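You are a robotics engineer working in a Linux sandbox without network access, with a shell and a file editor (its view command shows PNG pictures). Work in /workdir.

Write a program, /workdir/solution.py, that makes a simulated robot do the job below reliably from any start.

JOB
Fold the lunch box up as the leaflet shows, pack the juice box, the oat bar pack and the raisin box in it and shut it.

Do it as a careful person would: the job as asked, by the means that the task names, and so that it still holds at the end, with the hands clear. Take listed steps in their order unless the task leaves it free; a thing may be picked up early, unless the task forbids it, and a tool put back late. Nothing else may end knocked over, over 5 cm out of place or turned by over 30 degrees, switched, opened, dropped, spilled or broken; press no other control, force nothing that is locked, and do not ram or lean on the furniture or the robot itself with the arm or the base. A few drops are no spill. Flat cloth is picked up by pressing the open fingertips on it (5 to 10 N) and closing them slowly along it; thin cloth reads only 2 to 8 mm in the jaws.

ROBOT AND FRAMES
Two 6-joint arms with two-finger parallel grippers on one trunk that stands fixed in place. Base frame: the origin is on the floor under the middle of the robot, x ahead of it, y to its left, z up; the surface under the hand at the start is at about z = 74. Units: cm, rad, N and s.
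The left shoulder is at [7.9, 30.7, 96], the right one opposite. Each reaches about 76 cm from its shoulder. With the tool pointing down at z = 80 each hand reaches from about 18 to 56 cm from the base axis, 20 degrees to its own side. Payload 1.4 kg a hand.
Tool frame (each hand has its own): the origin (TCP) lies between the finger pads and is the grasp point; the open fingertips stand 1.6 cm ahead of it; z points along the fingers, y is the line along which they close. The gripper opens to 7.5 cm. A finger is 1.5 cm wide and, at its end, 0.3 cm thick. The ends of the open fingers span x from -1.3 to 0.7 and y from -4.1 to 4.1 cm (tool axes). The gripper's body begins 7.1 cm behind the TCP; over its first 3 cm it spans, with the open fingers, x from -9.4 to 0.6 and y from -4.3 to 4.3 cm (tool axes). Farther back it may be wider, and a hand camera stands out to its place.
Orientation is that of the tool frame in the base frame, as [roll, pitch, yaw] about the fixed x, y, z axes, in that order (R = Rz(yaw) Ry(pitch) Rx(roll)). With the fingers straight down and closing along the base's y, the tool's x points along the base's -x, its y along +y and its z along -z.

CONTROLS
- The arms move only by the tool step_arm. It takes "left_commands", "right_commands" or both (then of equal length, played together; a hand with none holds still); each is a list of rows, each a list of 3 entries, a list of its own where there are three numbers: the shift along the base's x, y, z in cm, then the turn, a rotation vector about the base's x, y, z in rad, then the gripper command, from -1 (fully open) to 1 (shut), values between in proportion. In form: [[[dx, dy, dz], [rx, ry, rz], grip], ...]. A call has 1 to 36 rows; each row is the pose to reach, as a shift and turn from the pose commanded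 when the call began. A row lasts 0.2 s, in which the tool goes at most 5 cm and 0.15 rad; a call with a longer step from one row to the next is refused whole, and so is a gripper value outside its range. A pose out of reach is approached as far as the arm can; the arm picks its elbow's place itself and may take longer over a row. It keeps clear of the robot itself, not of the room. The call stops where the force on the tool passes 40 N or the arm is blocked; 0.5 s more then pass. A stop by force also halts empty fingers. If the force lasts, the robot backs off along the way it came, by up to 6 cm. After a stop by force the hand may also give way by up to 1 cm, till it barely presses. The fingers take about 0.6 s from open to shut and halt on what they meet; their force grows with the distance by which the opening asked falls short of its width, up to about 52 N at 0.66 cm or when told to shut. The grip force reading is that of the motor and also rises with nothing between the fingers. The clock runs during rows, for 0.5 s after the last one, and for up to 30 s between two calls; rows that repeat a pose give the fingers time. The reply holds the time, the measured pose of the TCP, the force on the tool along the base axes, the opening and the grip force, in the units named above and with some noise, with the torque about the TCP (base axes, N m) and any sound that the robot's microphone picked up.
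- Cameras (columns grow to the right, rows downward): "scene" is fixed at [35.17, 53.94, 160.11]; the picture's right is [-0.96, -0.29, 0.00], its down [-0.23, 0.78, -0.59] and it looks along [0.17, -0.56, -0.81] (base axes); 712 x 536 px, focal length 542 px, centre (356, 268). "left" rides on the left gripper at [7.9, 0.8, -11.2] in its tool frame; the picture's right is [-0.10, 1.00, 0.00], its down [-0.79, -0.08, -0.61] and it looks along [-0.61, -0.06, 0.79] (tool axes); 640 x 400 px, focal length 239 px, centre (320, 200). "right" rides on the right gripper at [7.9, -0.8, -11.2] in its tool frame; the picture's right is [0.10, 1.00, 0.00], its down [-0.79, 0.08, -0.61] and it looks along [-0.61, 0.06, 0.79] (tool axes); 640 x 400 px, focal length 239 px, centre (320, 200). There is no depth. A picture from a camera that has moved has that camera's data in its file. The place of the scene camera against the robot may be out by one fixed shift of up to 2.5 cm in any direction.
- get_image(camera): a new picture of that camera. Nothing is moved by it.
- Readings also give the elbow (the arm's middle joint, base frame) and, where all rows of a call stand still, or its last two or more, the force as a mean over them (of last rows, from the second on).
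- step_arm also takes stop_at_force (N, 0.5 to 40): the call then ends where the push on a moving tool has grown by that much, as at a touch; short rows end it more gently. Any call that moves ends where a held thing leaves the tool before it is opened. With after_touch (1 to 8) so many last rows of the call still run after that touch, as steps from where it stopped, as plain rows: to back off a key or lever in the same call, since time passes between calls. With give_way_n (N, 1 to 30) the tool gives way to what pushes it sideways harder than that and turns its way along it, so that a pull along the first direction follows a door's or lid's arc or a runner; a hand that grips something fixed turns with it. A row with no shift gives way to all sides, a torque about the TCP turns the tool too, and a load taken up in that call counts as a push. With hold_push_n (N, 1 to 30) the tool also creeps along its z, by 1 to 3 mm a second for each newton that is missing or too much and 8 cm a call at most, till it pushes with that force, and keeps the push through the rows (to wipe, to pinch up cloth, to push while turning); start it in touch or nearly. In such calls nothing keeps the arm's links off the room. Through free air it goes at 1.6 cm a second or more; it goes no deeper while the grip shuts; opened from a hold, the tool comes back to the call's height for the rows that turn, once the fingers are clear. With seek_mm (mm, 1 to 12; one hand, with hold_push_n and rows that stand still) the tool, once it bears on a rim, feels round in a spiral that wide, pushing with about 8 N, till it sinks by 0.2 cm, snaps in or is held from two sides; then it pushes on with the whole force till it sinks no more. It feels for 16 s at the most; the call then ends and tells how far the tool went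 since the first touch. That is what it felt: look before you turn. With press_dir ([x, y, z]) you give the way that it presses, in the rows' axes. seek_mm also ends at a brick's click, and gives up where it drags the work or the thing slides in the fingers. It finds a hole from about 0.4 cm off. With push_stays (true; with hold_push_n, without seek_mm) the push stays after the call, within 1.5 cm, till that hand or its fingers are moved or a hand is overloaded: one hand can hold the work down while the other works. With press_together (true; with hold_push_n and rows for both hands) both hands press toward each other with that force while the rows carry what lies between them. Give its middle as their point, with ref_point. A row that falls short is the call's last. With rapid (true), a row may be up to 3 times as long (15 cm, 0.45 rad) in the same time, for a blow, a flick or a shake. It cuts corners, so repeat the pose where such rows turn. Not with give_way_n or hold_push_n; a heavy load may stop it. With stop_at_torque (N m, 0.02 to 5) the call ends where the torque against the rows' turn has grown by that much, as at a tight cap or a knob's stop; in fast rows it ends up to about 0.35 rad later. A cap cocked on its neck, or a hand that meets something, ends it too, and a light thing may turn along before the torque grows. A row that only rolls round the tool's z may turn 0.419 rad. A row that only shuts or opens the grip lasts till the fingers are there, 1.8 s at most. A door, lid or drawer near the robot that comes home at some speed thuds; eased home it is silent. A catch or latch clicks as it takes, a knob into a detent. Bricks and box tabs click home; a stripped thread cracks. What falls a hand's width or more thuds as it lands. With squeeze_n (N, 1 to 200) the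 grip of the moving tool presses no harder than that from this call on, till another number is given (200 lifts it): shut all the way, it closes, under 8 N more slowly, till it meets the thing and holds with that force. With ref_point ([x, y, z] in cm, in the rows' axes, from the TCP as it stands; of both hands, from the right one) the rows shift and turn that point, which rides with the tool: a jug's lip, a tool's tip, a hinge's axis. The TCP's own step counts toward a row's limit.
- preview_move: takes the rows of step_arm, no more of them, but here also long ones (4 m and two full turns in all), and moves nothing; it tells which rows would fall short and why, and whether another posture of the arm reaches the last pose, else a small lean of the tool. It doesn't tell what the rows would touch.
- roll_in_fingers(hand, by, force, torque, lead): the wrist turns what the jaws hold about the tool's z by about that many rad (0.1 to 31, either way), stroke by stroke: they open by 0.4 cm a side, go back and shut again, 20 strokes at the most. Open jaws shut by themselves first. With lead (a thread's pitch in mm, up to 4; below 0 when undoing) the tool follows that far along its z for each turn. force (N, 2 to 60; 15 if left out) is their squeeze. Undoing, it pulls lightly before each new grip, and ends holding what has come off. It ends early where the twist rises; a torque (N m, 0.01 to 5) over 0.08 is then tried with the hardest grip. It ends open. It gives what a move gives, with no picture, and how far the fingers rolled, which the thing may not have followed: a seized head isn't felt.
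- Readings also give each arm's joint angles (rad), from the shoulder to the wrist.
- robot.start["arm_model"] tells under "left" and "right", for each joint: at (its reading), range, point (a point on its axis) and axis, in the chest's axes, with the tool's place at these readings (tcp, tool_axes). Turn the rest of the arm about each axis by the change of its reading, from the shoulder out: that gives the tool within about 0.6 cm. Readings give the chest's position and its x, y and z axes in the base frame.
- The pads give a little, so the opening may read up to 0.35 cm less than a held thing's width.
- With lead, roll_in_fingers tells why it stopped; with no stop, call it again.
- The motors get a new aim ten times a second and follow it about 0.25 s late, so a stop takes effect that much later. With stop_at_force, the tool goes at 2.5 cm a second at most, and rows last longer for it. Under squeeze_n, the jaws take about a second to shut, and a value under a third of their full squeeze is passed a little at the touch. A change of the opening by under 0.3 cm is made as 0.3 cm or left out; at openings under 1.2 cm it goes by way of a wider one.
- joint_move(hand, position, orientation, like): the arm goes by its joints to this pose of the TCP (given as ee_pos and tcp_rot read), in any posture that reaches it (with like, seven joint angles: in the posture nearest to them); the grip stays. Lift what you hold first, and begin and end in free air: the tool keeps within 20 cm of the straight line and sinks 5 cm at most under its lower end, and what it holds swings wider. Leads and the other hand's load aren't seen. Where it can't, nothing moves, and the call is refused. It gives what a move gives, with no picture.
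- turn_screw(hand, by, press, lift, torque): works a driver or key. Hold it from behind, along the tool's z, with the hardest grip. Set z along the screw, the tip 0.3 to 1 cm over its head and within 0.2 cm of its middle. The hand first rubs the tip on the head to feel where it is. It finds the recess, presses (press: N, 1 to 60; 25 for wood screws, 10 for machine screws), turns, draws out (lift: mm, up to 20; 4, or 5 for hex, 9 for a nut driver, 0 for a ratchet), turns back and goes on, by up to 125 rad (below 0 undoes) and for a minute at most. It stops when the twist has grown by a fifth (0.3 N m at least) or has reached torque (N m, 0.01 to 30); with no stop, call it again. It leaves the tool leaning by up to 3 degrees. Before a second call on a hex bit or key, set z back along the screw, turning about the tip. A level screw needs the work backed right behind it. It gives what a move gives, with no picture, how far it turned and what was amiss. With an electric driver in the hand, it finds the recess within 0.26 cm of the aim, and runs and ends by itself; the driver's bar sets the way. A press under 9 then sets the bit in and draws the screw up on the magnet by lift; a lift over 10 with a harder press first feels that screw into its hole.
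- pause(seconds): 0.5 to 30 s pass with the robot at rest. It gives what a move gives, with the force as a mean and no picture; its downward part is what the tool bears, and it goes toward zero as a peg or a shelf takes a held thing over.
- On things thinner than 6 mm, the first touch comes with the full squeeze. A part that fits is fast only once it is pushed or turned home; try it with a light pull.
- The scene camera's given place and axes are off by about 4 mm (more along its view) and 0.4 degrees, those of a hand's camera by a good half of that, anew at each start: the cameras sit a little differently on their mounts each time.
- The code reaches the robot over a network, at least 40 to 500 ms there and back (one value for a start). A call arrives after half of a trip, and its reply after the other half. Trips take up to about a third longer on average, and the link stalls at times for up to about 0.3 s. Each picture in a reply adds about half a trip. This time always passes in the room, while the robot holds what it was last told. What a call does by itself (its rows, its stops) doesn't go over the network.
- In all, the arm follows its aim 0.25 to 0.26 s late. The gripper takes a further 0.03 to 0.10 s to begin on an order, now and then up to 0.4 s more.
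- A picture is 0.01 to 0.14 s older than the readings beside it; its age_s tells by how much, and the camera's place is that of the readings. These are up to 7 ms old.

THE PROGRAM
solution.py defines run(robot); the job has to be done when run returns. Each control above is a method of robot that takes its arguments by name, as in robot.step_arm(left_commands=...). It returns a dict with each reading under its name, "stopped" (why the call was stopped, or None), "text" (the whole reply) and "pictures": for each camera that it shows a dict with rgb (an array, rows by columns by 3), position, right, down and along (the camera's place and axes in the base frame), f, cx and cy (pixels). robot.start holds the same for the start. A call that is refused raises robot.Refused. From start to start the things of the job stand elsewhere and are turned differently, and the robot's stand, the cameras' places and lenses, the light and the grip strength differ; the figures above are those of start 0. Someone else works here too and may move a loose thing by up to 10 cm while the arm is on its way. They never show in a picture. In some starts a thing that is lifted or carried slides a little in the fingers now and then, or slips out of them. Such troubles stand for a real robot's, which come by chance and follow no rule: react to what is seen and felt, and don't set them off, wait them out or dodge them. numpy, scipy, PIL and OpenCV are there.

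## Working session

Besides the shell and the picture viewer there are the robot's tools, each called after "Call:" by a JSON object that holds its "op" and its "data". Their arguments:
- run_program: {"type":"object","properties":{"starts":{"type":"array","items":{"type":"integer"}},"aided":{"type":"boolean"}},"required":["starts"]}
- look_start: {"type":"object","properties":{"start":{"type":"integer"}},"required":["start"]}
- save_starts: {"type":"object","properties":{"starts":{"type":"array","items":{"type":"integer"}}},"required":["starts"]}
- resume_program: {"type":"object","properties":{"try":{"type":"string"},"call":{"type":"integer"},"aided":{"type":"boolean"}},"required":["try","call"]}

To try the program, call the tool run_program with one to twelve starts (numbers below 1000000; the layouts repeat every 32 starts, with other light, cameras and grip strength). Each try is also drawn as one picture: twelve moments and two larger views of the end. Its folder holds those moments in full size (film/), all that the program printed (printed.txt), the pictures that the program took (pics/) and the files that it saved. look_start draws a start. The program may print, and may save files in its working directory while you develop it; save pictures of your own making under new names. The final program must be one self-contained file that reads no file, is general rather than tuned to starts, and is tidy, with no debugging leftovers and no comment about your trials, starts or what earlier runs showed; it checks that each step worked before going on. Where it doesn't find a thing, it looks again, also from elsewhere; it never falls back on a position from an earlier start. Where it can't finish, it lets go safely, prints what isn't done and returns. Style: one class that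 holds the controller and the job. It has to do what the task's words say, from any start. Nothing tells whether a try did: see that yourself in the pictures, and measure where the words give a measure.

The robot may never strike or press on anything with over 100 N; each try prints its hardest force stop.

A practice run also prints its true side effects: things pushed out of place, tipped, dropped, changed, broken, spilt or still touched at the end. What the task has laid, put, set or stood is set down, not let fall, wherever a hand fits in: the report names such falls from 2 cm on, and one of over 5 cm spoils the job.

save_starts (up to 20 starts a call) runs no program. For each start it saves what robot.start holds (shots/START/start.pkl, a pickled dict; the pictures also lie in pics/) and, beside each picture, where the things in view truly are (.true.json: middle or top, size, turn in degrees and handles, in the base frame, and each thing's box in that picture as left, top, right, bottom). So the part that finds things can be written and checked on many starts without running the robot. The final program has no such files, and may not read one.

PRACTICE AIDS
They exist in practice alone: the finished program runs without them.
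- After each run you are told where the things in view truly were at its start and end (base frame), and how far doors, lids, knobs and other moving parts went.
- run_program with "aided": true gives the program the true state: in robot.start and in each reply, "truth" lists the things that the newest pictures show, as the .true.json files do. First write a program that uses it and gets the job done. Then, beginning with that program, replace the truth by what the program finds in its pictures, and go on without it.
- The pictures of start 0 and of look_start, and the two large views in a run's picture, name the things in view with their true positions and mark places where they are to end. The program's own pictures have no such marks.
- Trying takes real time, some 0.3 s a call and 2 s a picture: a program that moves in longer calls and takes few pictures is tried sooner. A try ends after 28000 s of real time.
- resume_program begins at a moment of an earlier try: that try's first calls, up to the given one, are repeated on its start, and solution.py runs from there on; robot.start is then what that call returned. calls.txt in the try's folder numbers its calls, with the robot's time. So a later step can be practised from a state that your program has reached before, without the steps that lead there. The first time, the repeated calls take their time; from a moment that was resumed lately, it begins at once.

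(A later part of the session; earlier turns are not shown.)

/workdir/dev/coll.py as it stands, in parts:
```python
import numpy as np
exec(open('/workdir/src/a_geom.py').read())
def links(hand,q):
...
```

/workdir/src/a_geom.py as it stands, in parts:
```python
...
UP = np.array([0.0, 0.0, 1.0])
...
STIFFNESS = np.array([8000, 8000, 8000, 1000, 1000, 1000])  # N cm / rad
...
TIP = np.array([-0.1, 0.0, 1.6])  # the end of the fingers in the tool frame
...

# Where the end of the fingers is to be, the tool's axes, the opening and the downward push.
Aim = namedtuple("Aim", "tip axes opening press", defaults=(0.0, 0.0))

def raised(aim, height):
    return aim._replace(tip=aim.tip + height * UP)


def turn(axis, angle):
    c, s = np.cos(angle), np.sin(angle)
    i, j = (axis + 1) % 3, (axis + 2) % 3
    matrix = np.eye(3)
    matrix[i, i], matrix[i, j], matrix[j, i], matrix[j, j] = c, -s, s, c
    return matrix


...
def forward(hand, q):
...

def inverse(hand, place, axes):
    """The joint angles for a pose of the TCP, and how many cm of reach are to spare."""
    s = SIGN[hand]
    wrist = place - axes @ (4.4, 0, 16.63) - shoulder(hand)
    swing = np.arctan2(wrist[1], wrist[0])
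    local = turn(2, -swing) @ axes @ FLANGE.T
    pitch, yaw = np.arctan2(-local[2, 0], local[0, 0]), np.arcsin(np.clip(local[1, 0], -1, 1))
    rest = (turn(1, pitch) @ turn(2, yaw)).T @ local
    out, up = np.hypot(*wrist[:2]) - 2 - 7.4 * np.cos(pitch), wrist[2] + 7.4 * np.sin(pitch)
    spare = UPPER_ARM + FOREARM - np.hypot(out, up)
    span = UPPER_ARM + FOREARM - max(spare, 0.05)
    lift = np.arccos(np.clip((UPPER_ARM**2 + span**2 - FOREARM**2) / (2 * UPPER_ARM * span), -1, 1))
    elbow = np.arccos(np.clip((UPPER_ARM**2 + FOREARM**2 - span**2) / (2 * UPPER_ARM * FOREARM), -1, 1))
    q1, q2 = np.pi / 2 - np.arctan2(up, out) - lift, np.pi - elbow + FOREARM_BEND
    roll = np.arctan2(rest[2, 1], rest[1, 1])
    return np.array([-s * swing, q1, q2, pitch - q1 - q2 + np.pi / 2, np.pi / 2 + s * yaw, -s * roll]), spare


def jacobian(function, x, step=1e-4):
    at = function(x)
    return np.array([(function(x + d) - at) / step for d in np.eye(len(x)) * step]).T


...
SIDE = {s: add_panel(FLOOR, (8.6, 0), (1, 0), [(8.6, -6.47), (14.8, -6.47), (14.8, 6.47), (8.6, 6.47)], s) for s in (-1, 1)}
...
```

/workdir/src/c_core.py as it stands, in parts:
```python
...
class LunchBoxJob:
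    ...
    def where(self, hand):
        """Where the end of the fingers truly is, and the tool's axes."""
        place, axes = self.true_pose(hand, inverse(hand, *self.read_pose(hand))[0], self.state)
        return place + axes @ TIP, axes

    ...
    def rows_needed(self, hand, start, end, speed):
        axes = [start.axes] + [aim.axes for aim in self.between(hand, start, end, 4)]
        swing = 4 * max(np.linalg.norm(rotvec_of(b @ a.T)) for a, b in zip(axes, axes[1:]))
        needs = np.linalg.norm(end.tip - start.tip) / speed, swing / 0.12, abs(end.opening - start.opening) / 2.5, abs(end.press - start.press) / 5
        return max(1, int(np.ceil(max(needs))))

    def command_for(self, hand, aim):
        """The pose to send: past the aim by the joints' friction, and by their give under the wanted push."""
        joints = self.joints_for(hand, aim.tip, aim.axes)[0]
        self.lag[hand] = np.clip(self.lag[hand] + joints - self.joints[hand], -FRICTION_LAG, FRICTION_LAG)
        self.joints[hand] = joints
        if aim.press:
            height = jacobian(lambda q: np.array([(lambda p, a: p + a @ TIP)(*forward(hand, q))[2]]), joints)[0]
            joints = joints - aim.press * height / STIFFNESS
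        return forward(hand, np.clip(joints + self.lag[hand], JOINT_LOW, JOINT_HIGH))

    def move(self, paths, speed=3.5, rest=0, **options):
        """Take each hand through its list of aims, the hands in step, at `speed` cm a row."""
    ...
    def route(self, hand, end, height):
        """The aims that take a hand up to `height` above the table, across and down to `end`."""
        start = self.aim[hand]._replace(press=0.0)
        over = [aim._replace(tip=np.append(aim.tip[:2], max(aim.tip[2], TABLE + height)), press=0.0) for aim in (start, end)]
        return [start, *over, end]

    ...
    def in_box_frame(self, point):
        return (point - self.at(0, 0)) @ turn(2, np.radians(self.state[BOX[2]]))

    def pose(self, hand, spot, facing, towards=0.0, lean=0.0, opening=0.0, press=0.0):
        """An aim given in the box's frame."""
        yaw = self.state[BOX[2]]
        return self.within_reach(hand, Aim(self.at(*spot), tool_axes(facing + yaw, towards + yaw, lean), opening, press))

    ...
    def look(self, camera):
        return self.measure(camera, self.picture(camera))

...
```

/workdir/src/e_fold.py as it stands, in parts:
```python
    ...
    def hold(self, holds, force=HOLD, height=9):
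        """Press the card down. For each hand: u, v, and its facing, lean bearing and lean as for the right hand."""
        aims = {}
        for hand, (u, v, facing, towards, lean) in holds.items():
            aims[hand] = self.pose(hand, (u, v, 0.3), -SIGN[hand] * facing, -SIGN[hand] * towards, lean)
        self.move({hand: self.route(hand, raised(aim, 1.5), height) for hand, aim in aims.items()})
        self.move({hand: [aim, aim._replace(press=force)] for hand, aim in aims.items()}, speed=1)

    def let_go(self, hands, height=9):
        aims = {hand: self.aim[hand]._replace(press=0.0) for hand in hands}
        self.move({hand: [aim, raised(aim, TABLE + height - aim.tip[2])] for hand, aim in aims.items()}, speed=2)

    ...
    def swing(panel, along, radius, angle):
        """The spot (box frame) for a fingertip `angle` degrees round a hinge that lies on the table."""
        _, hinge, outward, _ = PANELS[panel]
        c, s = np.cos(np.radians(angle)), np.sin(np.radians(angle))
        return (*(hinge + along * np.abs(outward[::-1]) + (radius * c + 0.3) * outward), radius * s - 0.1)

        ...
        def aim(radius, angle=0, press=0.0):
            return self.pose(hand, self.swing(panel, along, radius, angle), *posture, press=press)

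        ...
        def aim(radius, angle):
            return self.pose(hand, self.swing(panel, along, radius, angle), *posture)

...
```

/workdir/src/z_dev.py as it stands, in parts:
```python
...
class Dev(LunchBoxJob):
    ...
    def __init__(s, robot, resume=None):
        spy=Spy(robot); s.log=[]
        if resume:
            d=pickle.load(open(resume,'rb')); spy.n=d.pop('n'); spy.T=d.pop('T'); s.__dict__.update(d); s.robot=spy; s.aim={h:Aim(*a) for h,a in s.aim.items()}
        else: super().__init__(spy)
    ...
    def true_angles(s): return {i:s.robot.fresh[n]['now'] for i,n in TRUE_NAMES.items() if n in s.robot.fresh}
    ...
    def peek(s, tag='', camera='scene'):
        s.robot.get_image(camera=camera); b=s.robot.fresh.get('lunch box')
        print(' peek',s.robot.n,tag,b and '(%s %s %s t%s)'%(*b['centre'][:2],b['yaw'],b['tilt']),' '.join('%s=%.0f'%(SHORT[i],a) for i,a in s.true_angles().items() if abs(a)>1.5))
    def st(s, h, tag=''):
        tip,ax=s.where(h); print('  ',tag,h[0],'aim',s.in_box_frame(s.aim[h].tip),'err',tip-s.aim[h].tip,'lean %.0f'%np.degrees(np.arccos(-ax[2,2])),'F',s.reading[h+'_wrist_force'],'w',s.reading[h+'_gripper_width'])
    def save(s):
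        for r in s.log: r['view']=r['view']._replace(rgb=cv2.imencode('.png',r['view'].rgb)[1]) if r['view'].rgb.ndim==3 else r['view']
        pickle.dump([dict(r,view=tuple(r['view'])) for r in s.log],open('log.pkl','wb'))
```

Call:
{"op": "resume_program", "data": {"try": "013_start22", "call": 20, "aided": true}}

```text
start 22: the program crashed; ended at 112 s after 31 calls; force stops 0; side effects: lunch box is still touched; picture: runs/016_start22/film.png
truly, at the start (base frame, cm): lunch box middle [38.9, 14.1, 74.1], turned 13.0 degrees; juice box middle [52.2, -18.5, 75.5], turned -35.0 degrees; lunch box inside top [38.9, 14.2, 74.2], turned 13.0 degrees; oat bar pack middle [36.4, -24.3, 74.9], turned -127.0 degrees; raisin box middle [22.9, -16.9, 75.0], turned 37.0 degrees; lunch box left side middle [27.5, 11.4, 74.1], turned to -0.0 degrees (shut 90.0, open 0.0); lunch box left front ear middle [29.6, 2.3, 74.1], turned to -0.0 degrees (shut 90.0, open 0.0); lunch box left back ear middle [25.4, 20.6, 74.1], turned to 0.0 degrees (shut 90.0, open 0.0); lunch box front wall middle [41.1, 4.5, 74.1], turned to -0.0 degrees (shut 90.0, open 0.0); lunch box back wall middle [36.7, 23.6, 74.1], turned to -0.0 degrees (shut 90.0, open 0.0); lunch box wall top middle [41.9, 1.2, 74.1], turned to -0.0 degrees (shut 90.0, open 0.0); lunch box inner wall middle [42.6, -2.0, 74.1], turned to -0.0 degrees (shut 90.0, open 0.0); lunch box right side middle [50.3, 16.7, 74.1], turned to -0.0 degrees (shut 90.0, open 0.0); lunch box left lid wing middle [24.2, 30.8, 74.1], turned to 0.0 degrees (shut 90.0, open 0.0); lunch box lid middle [34.6, 32.8, 74.1], turned to 0.0 degrees (shut 90.0, open 0.0); lunch box right front ear middle [52.4, 7.5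, 74.1], turned to -0.0 degrees (shut 90.0, open 0.0)
truly, at the end (base frame, cm): lunch box middle [38.1, 16.7, 74.1], turned 10.0 degrees; lunch box inside top [38.1, 16.8, 74.2], turned 10.0 degrees; oat bar pack middle [36.4, -24.3, 74.9], turned -127.0 degrees; lunch box right side middle [49.6, 18.8, 74.1], turned to -0.0 degrees (shut 90.0, open 0.0); lunch box front wall middle [39.9, 7.0, 74.1], turned to 0.0 degrees (shut 90.0, open 0.0); lunch box right back ear middle [47.9, 28.1, 74.1], turned to 0.2 degrees (shut 90.0, open 0.0); lunch box left front ear middle [28.3, 5.3, 74.1], turned to 0.0 degrees (shut 90.0, open 0.0); lunch box left side middle [26.6, 14.6, 74.1], turned to 0.1 degrees (shut 90.0, open 0.0); lunch box wall top middle [40.5, 3.7, 74.1], turned to 0.0 degrees (shut 90.0, open 0.0); lunch box inner wall middle [41.1, 0.5, 74.1], turned to 0.0 degrees (shut 90.0, open 0.0); lunch box right front ear middle [51.3, 9.5, 74.1], turned to 0.0 degrees (shut 90.0, open 0.0); lunch box back wall middle [36.3, 26.4, 74.1], turned to 0.0 degrees (shut 90.0, open 0.0); lunch box left back ear middle [24.9, 23.9, 74.1], turned to 0.2 degrees (shut 90.0, open 0.0); lunch box right lid wing middle [45.0, 37.9, 74.1], turned to 0.1 degrees (shut 90.0, open 0.0); lunch box lid middle [34.6, 35.6, 74.1], turned to -0.0 degrees (shut 90.0, open 0.0); leaflet middle [72.2, 16.8, 87.3], turned -100.0 degrees
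truly, parts that move: lunch box left side turns from 90 (shut) to 0 (open) degrees: -0 at the start, -0 to 0.1 on the way, 0.1 at the end; lunch box left front ear turns from 90 (shut) to 0 (open) degrees: -0 at the start, -0 to -0 on the way, 0 at the end; lunch box left back ear turns from 90 (shut) to 0 (open) degrees: 0 at the start, 0 to 0.2 on the way, 0.2 at the end; lunch box front wall turns from 90 (shut) to 0 (open) degrees: -0 at the start, -0 to -0 on the way, 0 at the end; lunch box back wall turns from 90 (shut) to 0 (open) degrees: -0 at the start, -0 to 0.1 on the way, 0 at the end; lunch box wall top turns from 90 (shut) to 0 (open) degrees: -0 at the start, -0 to -0 on the way, 0 at the end; lunch box inner wall turns from 90 (shut) to 0 (open) degrees: -0 at the start, -0 to -0 on the way, 0 at the end; lunch box right side turns from 90 (shut) to 0 (open) degrees: -0 at the start, -0 to 0.1 on the way, -0 at the end
    l aim [ 1.4  14.98  0.3 ] err [-1.04 -0.79 -0.19] lean 25 F [-1.2, -2.3, 5.1] w 0.0
    r aim [-1.97  0.37  0.3 ] err [ 1.48 -1.4  -0.03] lean 23 F [-1.8, -5.2, 6.0] w 0.0
 peek 24  (38.1 16.3 11.0 t0) 
    l aim [ 1.4  14.98  0.3 ] err [-0.8  -0.56 -0.07] lean 25 F [-0.1, -0.1, 0.5] w 0.0
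    r aim [-1.97  0.37  0.3 ] err [ 0.5  -0.24  0.09] lean 25 F [-0.5, -2.0, 0.6] w 0.0
 peek 26  (38.1 16.6 10.0 t0) 
 look 28 l 169/196 box [37.8 17.1  9.5] (38.2 16.6 10.0 t0) 
 look 29 r 180/209 box [38.  16.9 10. ] (38.2 16.6 10.0 t0) 
== pos call 31 t 68.1
 look 33 l 87/139 box [38.2 16.9  9.9] (38.2 16.6 10.0 t0) 
   caught 0.03 l aim [12.86  3.    1.58] err [-0.01  0.25 -0.19] lean 1 F [-2.4, 0.6, 0.0] w 0.0
 peek 36  (38.1 16.6 10.0 t0) 
 look 38 l 90/135 box [38.3 17.  10.3] (38.1 16.6 10.0 t0) 
   caught 0.13 l aim [12.86  3.    1.58] err [ 0.09  0.2  -0.17] lean 1 F [2.4, 0.0, -0.7] w 0.0
 peek 41  (38.1 16.7 10.0 t0) 
 look 43 l 95/139 box [38.2 17.  10.4] (38.1 16.7 10.0 t0) 
   caught 0.40 l aim [12.86  3.    1.58] err [ 0.38  0.14 -0.07] lean 1 F [5.9, -0.8, -1.4] w 0.0
 peek 46  (38.1 16.7 10.0 t0) 
 look 48 l 94/139 box [38.2 17.  10.5] (38.1 16.7 10.0 t0) 
   caught 0.17 l aim [12.86  3.    1.58] err [ 0.14  0.18 -0.08] lean 1 F [2.5, -0.3, -1.0] w 0.0
 peek 51  (38.1 16.7 10.0 t0) 
Traceback (most recent call last):
  File "solution.py", line 748, in run
    j.crease('left',SIDE[1],3,6.2,137,(-90,),3)
    ~~~~~~~~^^^^^^^^^^^^^^^^^^^^^^^^^^^^^^^^^^^
  File "solution.py", line 661, in crease
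    self.catch_edge(hand, panel, along, length, posture)
    ~~~~~~~~~~~~~~~^^^^^^^^^^^^^^^^^^^^^^^^^^^^^^^^^^^^^
  File "solution.py", line 653, in catch_edge
    raise Failed("a panel's edge could not be lifted")
<run_path>.Failed: a panel's edge could not be lifted
```

```bash
cd /workdir && cat > dev/f2.py <<'E'
def run(robot):
    j=Dev(robot,'/workdir/runs/016_start22/ck_pos.pkl'); j.use_truth=True
    try:
        h='left'
        for post in((-90,),(-90,180,12)):
            A=lambda r,a=0,p=0:j.pose(h,j.swing(SIDE[1],3,r,a),*post,press=p)
            j.move({h:j.route(h,raised(A(7.5),3),5)},rest=2); j.look(h)
            j.move({h:[raised(A(7.5),1.2)]});j.move({h:[A(7.5,0,1)]},speed=.5); j.st(h,'down')
            for r,a,p in((6.2,0,1),(5.2,0,1),(4.3,0,1),(4.3,0,0),(4.3,3,0),(4.3,6,0),(4.3,12,0),(4.3,20,0)):
                j.move({h:[A(r,a,p)]},speed=.25); j.st(h,str((r,a,p))); j.peek('',h)
            j.move({h:[A(7.5,18)]})
    finally: j.save()
E
./mk f2
```

```text
(no output)
```

Call:
{"op": "resume_program", "data": {"try": "016_start22", "call": 31, "aided": true}}

```text
start 22: the program ran to its end; ended at 110 s after 42 calls; force stops 0; side effects: lunch box is still touched; picture: runs/017_start22/film.png
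truly, at the start (base frame, cm): lunch box middle [38.9, 14.1, 74.1], turned 13.0 degrees; juice box middle [52.2, -18.5, 75.5], turned -35.0 degrees; lunch box inside top [38.9, 14.2, 74.2], turned 13.0 degrees; oat bar pack middle [36.4, -24.3, 74.9], turned -127.0 degrees; raisin box middle [22.9, -16.9, 75.0], turned 37.0 degrees; lunch box left side middle [27.5, 11.4, 74.1], turned to -0.0 degrees (shut 90.0, open 0.0); lunch box left front ear middle [29.6, 2.3, 74.1], turned to -0.0 degrees (shut 90.0, open 0.0); lunch box left back ear middle [25.4, 20.6, 74.1], turned to 0.0 degrees (shut 90.0, open 0.0); lunch box front wall middle [41.1, 4.5, 74.1], turned to -0.0 degrees (shut 90.0, open 0.0); lunch box back wall middle [36.7, 23.6, 74.1], turned to -0.0 degrees (shut 90.0, open 0.0); lunch box wall top middle [41.9, 1.2, 74.1], turned to -0.0 degrees (shut 90.0, open 0.0); lunch box inner wall middle [42.6, -2.0, 74.1], turned to -0.0 degrees (shut 90.0, open 0.0); lunch box right side middle [50.3, 16.7, 74.1], turned to -0.0 degrees (shut 90.0, open 0.0); lunch box left lid wing middle [24.2, 30.8, 74.1], turned to 0.0 degrees (shut 90.0, open 0.0); lunch box lid middle [34.6, 32.8, 74.1], turned to 0.0 degrees (shut 90.0, open 0.0); lunch box right front ear middle [52.4, 7.5, 74.1], turned to -0.0 degrees (shut 90.0, open 0.0)
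truly, at the end (base frame, cm): lunch box middle [38.1, 16.7, 74.1], turned 10.0 degrees; juice box middle [52.2, -18.5, 75.5], turned -35.0 degrees; lunch box inside top [38.1, 16.8, 74.2], turned 10.0 degrees; oat bar pack middle [36.4, -24.3, 74.9], turned -127.0 degrees; raisin box middle [22.9, -16.9, 75.0], turned 37.0 degrees; lunch box front wall middle [39.9, 7.0, 74.1], turned to 0.0 degrees (shut 90.0, open 0.0); lunch box right side middle [49.7, 18.7, 74.1], turned to -0.0 degrees (shut 90.0, open 0.0); lunch box left front ear middle [28.3, 5.3, 74.1], turned to 0.0 degrees (shut 90.0, open 0.0); lunch box right back ear middle [48.0, 28.0, 74.1], turned to 0.2 degrees (shut 90.0, open 0.0); lunch box left side middle [26.6, 14.6, 74.1], turned to 0.1 degrees (shut 90.0, open 0.0); lunch box wall top middle [40.5, 3.7, 74.1], turned to 0.0 degrees (shut 90.0, open 0.0); lunch box inner wall middle [41.0, 0.5, 74.1], turned to 0.0 degrees (shut 90.0, open 0.0); lunch box right front ear middle [51.3, 9.4, 74.1], turned to 0.0 degrees (shut 90.0, open 0.0); lunch box back wall middle [36.4, 26.3, 74.1], turned to 0.1 degrees (shut 90.0, open 0.0); lunch box left back ear middle [25.0, 23.9, 74.1], turned to 0.2 degrees (shut 90.0, open 0.0); lunch box right lid wing middle [45.1, 37.8, 74.1], turned to 0.1 degrees (shut 90.0, open 0.0)
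truly, parts that move: lunch box left side turns from 90 (shut) to 0 (open) degrees: -0 at the start, -0 to 0.1 on the way, 0.1 at the end; lunch box left front ear turns from 90 (shut) to 0 (open) degrees: -0 at the start, -0 to -0 on the way, 0 at the end; lunch box left back ear turns from 90 (shut) to 0 (open) degrees: 0 at the start, 0 to 0.2 on the way, 0.2 at the end; lunch box front wall turns from 90 (shut) to 0 (open) degrees: -0 at the start, -0 to -0 on the way, 0 at the end; lunch box back wall turns from 90 (shut) to 0 (open) degrees: -0 at the start, -0 to 0.1 on the way, 0.1 at the end; lunch box wall top turns from 90 (shut) to 0 (open) degrees: -0 at the start, -0 to -0 on the way, 0 at the end; lunch box inner wall turns from 90 (shut) to 0 (open) degrees: -0 at the start, -0 to -0 on the way, 0 at the end; lunch box right side turns from 90 (shut) to 0 (open) degrees: -0 at the start, -0 to 8.2 on the way, -0 at the end
 look 33 l 89/120 box [38.1 16.9  9.9] (38.2 16.6 10.0 t0) 
   down l aim [16.4  3.  -0.1] err [-0.29  0.01 -0.07] lean 0 F [-7.0, 1.7, 3.4] w 0.0
   (6.2, 0, 1) l aim [15.1  3.  -0.1] err [0.76 0.13 0.03] lean 2 F [0.3, 0.6, 1.8] w 0.0
 peek 37  (38.2 16.6 10.0 t0) 
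   (5.2, 0, 1) l aim [14.1  3.  -0.1] err [0.8  0.09 0.02] lean 2 F [2.6, 0.2, -1.0] w 0.0
 peek 39  (38.2 16.6 10.0 t0) 
   (4.3, 0, 1) l aim [13.2  3.  -0.1] err [1.4  0.22 0.03] lean 3 F [4.3, 0.3, -0.8] w 0.0
 peek 41  (38.2 16.6 10.0 t0) 
   (4.3, 0, 0) l aim [13.2  3.  -0.1] err [1.42 0.23 0.11] lean 3 F [3.3, 0.3, -0.6] w 0.0
 peek 43  (38.2 16.6 10.0 t0) 
   (4.3, 3, 0) l aim [13.19  3.    0.13] err [1.4  0.22 0.09] lean 3 F [3.2, 0.5, -0.6] w 0.0
 peek 45  (38.2 16.6 10.0 t0) S+=3
   (4.3, 6, 0) l aim [13.18  3.    0.35] err [1.41 0.23 0.05] lean 3 F [3.1, 0.6, -1.4] w 0.0
 peek 47  (38.2 16.6 10.0 t0) S+=4
   (4.3, 12, 0) l aim [13.11  3.    0.79] err [1.42 0.24 0.04] lean 3 F [4.3, 1.7, -1.0] w 0.0
 peek 49  (38.1 16.6 10.0 t0) S+=8
   (4.3, 20, 0) l aim [12.94  3.    1.37] err [ 0.07  0.31 -0.13] lean 1 F [2.1, -0.6, -0.9] w 0.0
 peek 51  (38.1 16.6 10.0 t0) 
 look 54 l 77/115 box [38.2 16.9  9.9] (38.1 16.7 10.0 t0) 
   down l aim [16.4  3.  -0.1] err [-0.18  0.08 -0.03] lean 9 F [3.3, -1.8, 3.4] w 0.0
   (6.2, 0, 1) l aim [15.1  3.  -0.1] err [0.63 0.05 0.04] lean 9 F [3.8, -0.2, 1.1] w 0.0
 peek 58  (38.1 16.7 10.0 t0) 
   (5.2, 0, 1) l aim [14.1  3.  -0.1] err [ 0.52 -0.06  0.04] lean 11 F [2.2, 0.7, 0.9] w 0.0
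 peek 60  (38.1 16.7 10.0 t0) 
   (4.3, 0, 1) l aim [13.2  3.  -0.1] err [1.33 0.06 0.03] lean 10 F [4.2, 0.6, 0.8] w 0.0
 peek 62  (38.1 16.7 10.0 t0) 
   (4.3, 0, 0) l aim [13.2  3.  -0.1] err [1.31 0.07 0.04] lean 10 F [1.9, 0.1, 0.3] w 0.0
 peek 64  (38.1 16.7 10.0 t0) 
   (4.3, 3, 0) l aim [13.19  3.    0.13] err [ 1.38  0.02 -0.05] lean 9 F [9.1, -0.9, -1.8] w 0.0
 peek 66  (38.1 16.7 10.0 t0) 
   (4.3, 6, 0) l aim [13.18  3.    0.35] err [0.5  0.21 0.06] lean 11 F [2.2, -0.8, -0.9] w 0.0
 peek 68  (38.1 16.7 10.0 t0) 
   (4.3, 12, 0) l aim [13.11  3.    0.79] err [-0.05  0.13 -0.27] lean 12 F [1.2, -0.3, -0.3] w 0.0
 peek 70  (38.1 16.7 10.0 t0) 
   (4.3, 20, 0) l aim [12.94  3.    1.37] err [-0.09  0.11 -0.2 ] lean 12 F [1.9, -1.2, -0.5] w 0.0
 peek 72  (38.1 16.7 10.0 t0)
```

```bash
cd /workdir && cat > dev/f2.py <<'E'
def run(robot):
    j=Dev(robot,'/workdir/runs/016_start22/ck_pos.pkl'); j.use_truth=True; j.quiet=True
    try:
        h='left'
        for post,op,push in(((-90,0,0),0,1.4),((-90,0,0),0,3.2),((-90,0,12),0,2.2),((-90,0,22),0,2.2),((-90,180,5),7.5,1.4),((-90,180,5),7.5,2.2),((-90,180,5),7.5,3.2),((-90,180,14),7.5,2.2),((-90,180,26),7.5,2.2)):
            def A(r,z=0,p=0):
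                a=j.pose(h,(8.6+r+(0 if op else .3),3,z-.1),*post,press=p,opening=op)
                y=a.axes[:,1]*np.sign(a.axes[0,1])
                return a._replace(tip=a.tip-y*op/2)
            j.move({h:j.route(h,A(7.2,3),3)},rest=2); j.look(h)
            j.move({h:[A(7.2,1.2)]});j.move({h:[A(7.2,0,1),A(6.2-push,0,1)]},speed=.4,rest=1)
            e=j.in_box_frame(j.where(h)[0])-j.in_box_frame(j.aim[h].tip);out=['contact %.2f z %.2f'%(e[0]-push,e[2]-.1)]
            j.move({h:[A(6.2-push-.15,1.45)]},speed=.4)
            for k in range(3):
                j.robot.get_image(camera=h);a=j.true_angles().get(SIDE[1],-99)
                e=j.in_box_frame(j.where(h)[0])-j.in_box_frame(j.aim[h].tip);out.append('| %.1f over %.2f back %.2f'%(a,6.2*np.sin(np.radians(a))-e[2]-1.35,e[0]))
                if a<2: break
                j.reading=j.robot.pause(seconds=1)
            print(post,op,push,*out)
            j.move({h:[A(7.5,1.45)]})
    finally: j.save()
E
./mk f2
```

```text
(no output)
```

Call:
{"op": "resume_program", "data": {"try": "016_start22", "call": 31, "aided": true}}

```text
start 22: the program ran to its end; ended at 168 s after 68 calls; force stops 0; side effects: lunch box is still touched; picture: runs/018_start22/film.png
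truly, at the start (base frame, cm): lunch box middle [38.9, 14.1, 74.1], turned 13.0 degrees; juice box middle [52.2, -18.5, 75.5], turned -35.0 degrees; lunch box inside top [38.9, 14.2, 74.2], turned 13.0 degrees; oat bar pack middle [36.4, -24.3, 74.9], turned -127.0 degrees; raisin box middle [22.9, -16.9, 75.0], turned 37.0 degrees; lunch box left side middle [27.5, 11.4, 74.1], turned to -0.0 degrees (shut 90.0, open 0.0); lunch box left front ear middle [29.6, 2.3, 74.1], turned to -0.0 degrees (shut 90.0, open 0.0); lunch box left back ear middle [25.4, 20.6, 74.1], turned to 0.0 degrees (shut 90.0, open 0.0); lunch box front wall middle [41.1, 4.5, 74.1], turned to -0.0 degrees (shut 90.0, open 0.0); lunch box back wall middle [36.7, 23.6, 74.1], turned to -0.0 degrees (shut 90.0, open 0.0); lunch box wall top middle [41.9, 1.2, 74.1], turned to -0.0 degrees (shut 90.0, open 0.0); lunch box inner wall middle [42.6, -2.0, 74.1], turned to -0.0 degrees (shut 90.0, open 0.0); lunch box right side middle [50.3, 16.7, 74.1], turned to -0.0 degrees (shut 90.0, open 0.0); lunch box left lid wing middle [24.2, 30.8, 74.1], turned to 0.0 degrees (shut 90.0, open 0.0); lunch box lid middle [34.6, 32.8, 74.1], turned to 0.0 degrees (shut 90.0, open 0.0); lunch box right front ear middle [52.4, 7.5, 74.1], turned to -0.0 degrees (shut 90.0, open 0.0)
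truly, at the end (base frame, cm): lunch box middle [38.1, 16.8, 74.1], turned 11.0 degrees; juice box middle [52.2, -18.5, 75.5], turned -35.0 degrees; lunch box inside top [38.0, 16.9, 74.2], turned 11.0 degrees; raisin box middle [22.9, -16.9, 75.0], turned 37.0 degrees; lunch box right side middle [49.6, 18.9, 74.1], turned to -0.0 degrees (shut 90.0, open 0.0); lunch box front wall middle [39.9, 7.1, 74.1], turned to 0.0 degrees (shut 90.0, open 0.0); lunch box right back ear middle [47.8, 28.2, 74.1], turned to 0.2 degrees (shut 90.0, open 0.0); lunch box left front ear middle [28.3, 5.3, 74.1], turned to 0.0 degrees (shut 90.0, open 0.0); lunch box left side middle [26.6, 14.6, 74.1], turned to 0.1 degrees (shut 90.0, open 0.0); lunch box wall top middle [40.5, 3.8, 74.1], turned to -0.0 degrees (shut 90.0, open 0.0); lunch box inner wall middle [41.1, 0.6, 74.1], turned to -0.0 degrees (shut 90.0, open 0.0); lunch box right front ear middle [51.3, 9.7, 74.1], turned to 0.0 degrees (shut 90.0, open 0.0); lunch box back wall middle [36.2, 26.4, 74.1], turned to 0.0 degrees (shut 90.0, open 0.0); lunch box left back ear middle [24.8, 23.8, 74.1], turned to 0.2 degrees (shut 90.0, open 0.0); lunch box right lid wing middle [44.8, 38.0, 74.1], turned to 0.1 degrees (shut 90.0, open 0.0); lunch box lid middle [34.5, 35.7, 74.1], turned to -0.0 degrees (shut 90.0, open 0.0)
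truly, parts that move: lunch box left side turns from 90 (shut) to 0 (open) degrees: -0 at the start, -0 to 0.1 on the way, 0.1 at the end; lunch box left front ear turns from 90 (shut) to 0 (open) degrees: -0 at the start, -0 to -0 on the way, 0 at the end; lunch box left back ear turns from 90 (shut) to 0 (open) degrees: 0 at the start, 0 to 0.2 on the way, 0.2 at the end; lunch box front wall turns from 90 (shut) to 0 (open) degrees: -0 at the start, -0 to -0 on the way, 0 at the end; lunch box back wall turns from 90 (shut) to 0 (open) degrees: -0 at the start, -0 to 0.1 on the way, 0 at the end; lunch box wall top turns from 90 (shut) to 0 (open) degrees: -0 at the start, -0 to -0 on the way, -0 at the end; lunch box inner wall turns from 90 (shut) to 0 (open) degrees: -0 at the start, -0 to -0 on the way, -0 at the end; lunch box right side turns from 90 (shut) to 0 (open) degrees: -0 at the start, -0 to 13.9 on the way, -0 at the end
(-90, 0, 0) 0 1.4 contact -0.39 z -0.09 | 0.0 over -1.15 back 0.40
(-90, 0, 0) 0 3.2 contact -0.59 z 0.10 | -0.0 over -1.33 back 0.30
(-90, 0, 12) 0 2.2 contact -0.43 z 0.29 | -0.0 over -1.27 back 0.10
(-90, 0, 22) 0 2.2 contact -0.41 z 0.59 | -0.0 over -1.29 back -0.16
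(-90, 180, 5) 7.5 1.4 contact -0.41 z -0.24 | 0.3 over -1.09 back -0.14
(-90, 180, 5) 7.5 2.2 contact -0.43 z -0.30 | 13.7 over 0.28 back 1.76 | 13.8 over 0.33 back 1.71 | 13.8 over 0.32 back 1.71
(-90, 180, 5) 7.5 3.2 contact -0.52 z -0.10 | -0.0 over -1.23 back 0.43
(-90, 180, 14) 7.5 2.2 contact -0.48 z -0.28 | -0.0 over -1.24 back -0.03
(-90, 180, 26) 7.5 2.2 contact -0.48 z -0.26 | -0.0 over -1.17 back 0.07
```

```bash
cd /workdir && python3 - <<'E'
s=open('src/a_geom.py').read()
s=s.replace('''# Where the end of the fingers is to be, the tool's axes, the opening and the downward push.
Aim = namedtuple("Aim", "tip axes opening press", defaults=(0.0, 0.0))''','''NO_PUSH = np.zeros(3)

# Where the end of the fingers is to be, the tool's axes, the opening and the force that the fingers exert.
Aim = namedtuple("Aim", "tip axes opening push", defaults=(0.0, NO_PUSH))''')
s=s.replace('''def inverse(hand, place, axes):''','''def fingertip(place, axes):
    return place + axes @ TIP


def inverse(hand, place, axes):''')
open('src/a_geom.py','w').write(s)
s=open('src/c_core.py').read()
s=s.replace("abs(end.press - start.press) / 5","np.linalg.norm(end.push - start.push) / (3 * min(speed, 2))")
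s=s.replace('''        if aim.press:
            height = jacobian(lambda q: np.array([(lambda p, a: p + a @ TIP)(*forward(hand, q))[2]]), joints)[0]
            joints = joints - aim.press * height / STIFFNESS
''','''        if aim.push.any():
            joints = joints + aim.push @ jacobian(lambda q: fingertip(*forward(hand, q)), joints) / STIFFNESS
''')
s=s.replace("return place + axes @ TIP, axes","return fingertip(place, axes), axes").replace("press=0.0)\n        over","push=NO_PUSH)\n        over").replace("height)), press=0.0)","height)), push=NO_PUSH)")
s=s.replace("opening=0.0, press=0.0):","opening=0.0, push=NO_PUSH):").replace("lean), opening, press))","lean), opening, turn(2, np.radians(yaw)) @ push))")
open('src/c_core.py','w').write(s)
s=open('src/e_fold.py').read()
s=s.replace("_replace(press=force)","_replace(push=-force * UP)").replace("_replace(press=0.0)","_replace(push=NO_PUSH)")
open('src/e_fold.py','w').write(s)
s=open('src/z_dev.py').read()
s=s.replace("s.aim={h:Aim(*a) for","s.aim={h:Aim(*a[:3],a[3] if np.ndim(a[3]) else -a[3]*UP) for")
open('src/z_dev.py','w').write(s)
E
cat > dev/f2.py <<'E'
def run(robot):
    j=Dev(robot,'/workdir/runs/016_start22/ck_pos.pkl'); j.use_truth=True; j.quiet=True
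    try:
        h='left';first=True
        for op,gs in((7.5,(2,4,6,9)),(0,(-10,0,8))):
          for g in gs:
            out=[]
            for F,down in((2.5,1),(4,1),(6,1),(4,3)):
              def A(r,z=0,F=0,p=0):
                a=j.pose(h,(8.6+r+(0 if op else .3),3,z-.1),-90,180,g,push=(-F,0,-p),opening=op)
                return a._replace(tip=a.tip-a.axes[:,1]*np.sign(a.axes[0,1])*op/2)
              if first: j.move({h:j.route(h,A(7.2,3),3)},rest=2); j.look(h); first=False
              j.move({h:[A(7.2,1.),A(7.2,0,0,down),A(5.9,0,0,down),A(5.9,0,F,down)]},speed=.4,rest=1)
              e=j.in_box_frame(j.where(h)[0])-j.in_box_frame(j.aim[h].tip)
              j.move({h:[A(5.9,0,F),A(5.75,1.45,F)]},speed=.4)
              e2=j.in_box_frame(j.where(h)[0])-j.in_box_frame(j.aim[h].tip)
              out.append('| %.2f %.2f %s %.2f'%(e[0]-.3,e[2]-.1,'YES' if e2[0]>-.45 else 'no',e2[0]))
              j.move({h:[A(5.75,1.45),A(7.5,1.45)]})
            print(op,g,*out)
        j.peek()
    finally: j.save()
E
./mk f2
```

```text
(no output)
```

Call:
{"op": "resume_program", "data": {"try": "016_start22", "call": 31, "aided": true}}

```text
start 22: the program ran to its end; ended at 261 s after 87 calls; force stops 0; side effects: lunch box is still touched; picture: runs/019_start22/film.png
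truly, at the start (base frame, cm): lunch box middle [38.9, 14.1, 74.1], turned 13.0 degrees; juice box middle [52.2, -18.5, 75.5], turned -35.0 degrees; lunch box inside top [38.9, 14.2, 74.2], turned 13.0 degrees; oat bar pack middle [36.4, -24.3, 74.9], turned -127.0 degrees; raisin box middle [22.9, -16.9, 75.0], turned 37.0 degrees; lunch box left side middle [27.5, 11.4, 74.1], turned to -0.0 degrees (shut 90.0, open 0.0); lunch box left front ear middle [29.6, 2.3, 74.1], turned to -0.0 degrees (shut 90.0, open 0.0); lunch box left back ear middle [25.4, 20.6, 74.1], turned to 0.0 degrees (shut 90.0, open 0.0); lunch box front wall middle [41.1, 4.5, 74.1], turned to -0.0 degrees (shut 90.0, open 0.0); lunch box back wall middle [36.7, 23.6, 74.1], turned to -0.0 degrees (shut 90.0, open 0.0); lunch box wall top middle [41.9, 1.2, 74.1], turned to -0.0 degrees (shut 90.0, open 0.0); lunch box inner wall middle [42.6, -2.0, 74.1], turned to -0.0 degrees (shut 90.0, open 0.0); lunch box right side middle [50.3, 16.7, 74.1], turned to -0.0 degrees (shut 90.0, open 0.0); lunch box left lid wing middle [24.2, 30.8, 74.1], turned to 0.0 degrees (shut 90.0, open 0.0); lunch box lid middle [34.6, 32.8, 74.1], turned to 0.0 degrees (shut 90.0, open 0.0); lunch box right front ear middle [52.4, 7.5, 74.1], turned to -0.0 degrees (shut 90.0, open 0.0)
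truly, at the end (base frame, cm): lunch box middle [36.7, 17.5, 74.1], turned 19.0 degrees; juice box middle [52.2, -18.5, 75.5], turned -35.0 degrees; lunch box inside top [36.7, 17.6, 74.2], turned 19.0 degrees; raisin box middle [22.9, -16.9, 75.0], turned 37.0 degrees; lunch box right side middle [47.8, 21.3, 74.1], turned to -0.0 degrees (shut 90.0, open 0.0); lunch box front wall middle [39.9, 8.2, 74.1], turned to 0.0 degrees (shut 90.0, open 0.0); lunch box left front ear middle [28.8, 4.8, 74.1], turned to 0.0 degrees (shut 90.0, open 0.0); lunch box left side middle [25.7, 13.7, 74.1], turned to 0.1 degrees (shut 90.0, open 0.0); lunch box wall top middle [41.0, 5.1, 74.1], turned to -0.0 degrees (shut 90.0, open 0.0); lunch box right front ear middle [50.8, 12.4, 74.1], turned to 0.1 degrees (shut 90.0, open 0.0); lunch box inner wall middle [42.1, 1.9, 74.1], turned to -0.0 degrees (shut 90.0, open 0.0); lunch box right back ear middle [44.7, 30.2, 74.1], turned to 0.2 degrees (shut 90.0, open 0.0); lunch box back wall middle [33.5, 26.8, 74.1], turned to 0.0 degrees (shut 90.0, open 0.0); lunch box left back ear middle [22.6, 22.6, 74.1], turned to 0.2 degrees (shut 90.0, open 0.0); leaflet middle [72.2, 16.8, 87.3], turned -100.0 degrees; lunch box right lid wing middle [40.3, 39.5, 74.1], turned to 0.1 degrees (shut 90.0, open 0.0)
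truly, parts that move: lunch box left side turns from 90 (shut) to 0 (open) degrees: -0 at the start, -0 to 0.1 on the way, 0.1 at the end; lunch box left front ear turns from 90 (shut) to 0 (open) degrees: -0 at the start, -0 to -0 on the way, 0 at the end; lunch box left back ear turns from 90 (shut) to 0 (open) degrees: 0 at the start, 0 to 0.2 on the way, 0.2 at the end; lunch box front wall turns from 90 (shut) to 0 (open) degrees: -0 at the start, -0 to -0 on the way, 0 at the end; lunch box back wall turns from 90 (shut) to 0 (open) degrees: -0 at the start, -0 to 0.1 on the way, 0 at the end; lunch box wall top turns from 90 (shut) to 0 (open) degrees: -0 at the start, -0 to -0 on the way, -0 at the end; lunch box inner wall turns from 90 (shut) to 0 (open) degrees: -0 at the start, -0 to -0 on the way, -0 at the end; lunch box right side turns from 90 (shut) to 0 (open) degrees: -0 at the start, -0 to 10.6 on the way, -0 at the end
7.5 2 | -0.43 -0.14 YES -0.09 | -0.55 -0.17 YES -0.28 | -0.76 -0.15 no -0.58 | -0.85 -0.15 no -0.51
7.5 4 | -0.73 -0.07 no -1.65 | -0.88 -0.11 no -0.54 | -1.02 -0.10 no -0.88 | -0.83 -0.13 no -0.81
7.5 6 | -0.65 -0.07 no -1.97 | -1.11 -0.04 no -0.81 | -1.29 -0.05 no -0.97 | -0.26 -0.20 no -2.85
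7.5 9 | -0.90 -0.00 no -2.06 | -1.33 0.04 no -3.15 | -1.41 0.04 no -1.09 | -0.31 -0.17 no -3.21
0 -10 | -0.55 -0.10 no -1.96 | -1.08 -0.13 no -1.09 | -1.56 -0.17 no -4.54 | -0.69 -0.20 no -3.16
0 0 | -0.96 -0.11 no -2.13 | -1.55 -0.09 no -1.21 | -1.67 -0.13 no -4.23 | -0.84 -0.22 no -2.99
0 8 | -1.59 -0.08 no -1.97 | -1.71 -0.07 no -2.96 | -1.77 -0.06 no -1.49 | -0.90 -0.11 no -3.47
 peek 118  (36.7 17.5 19.0 t0)
```

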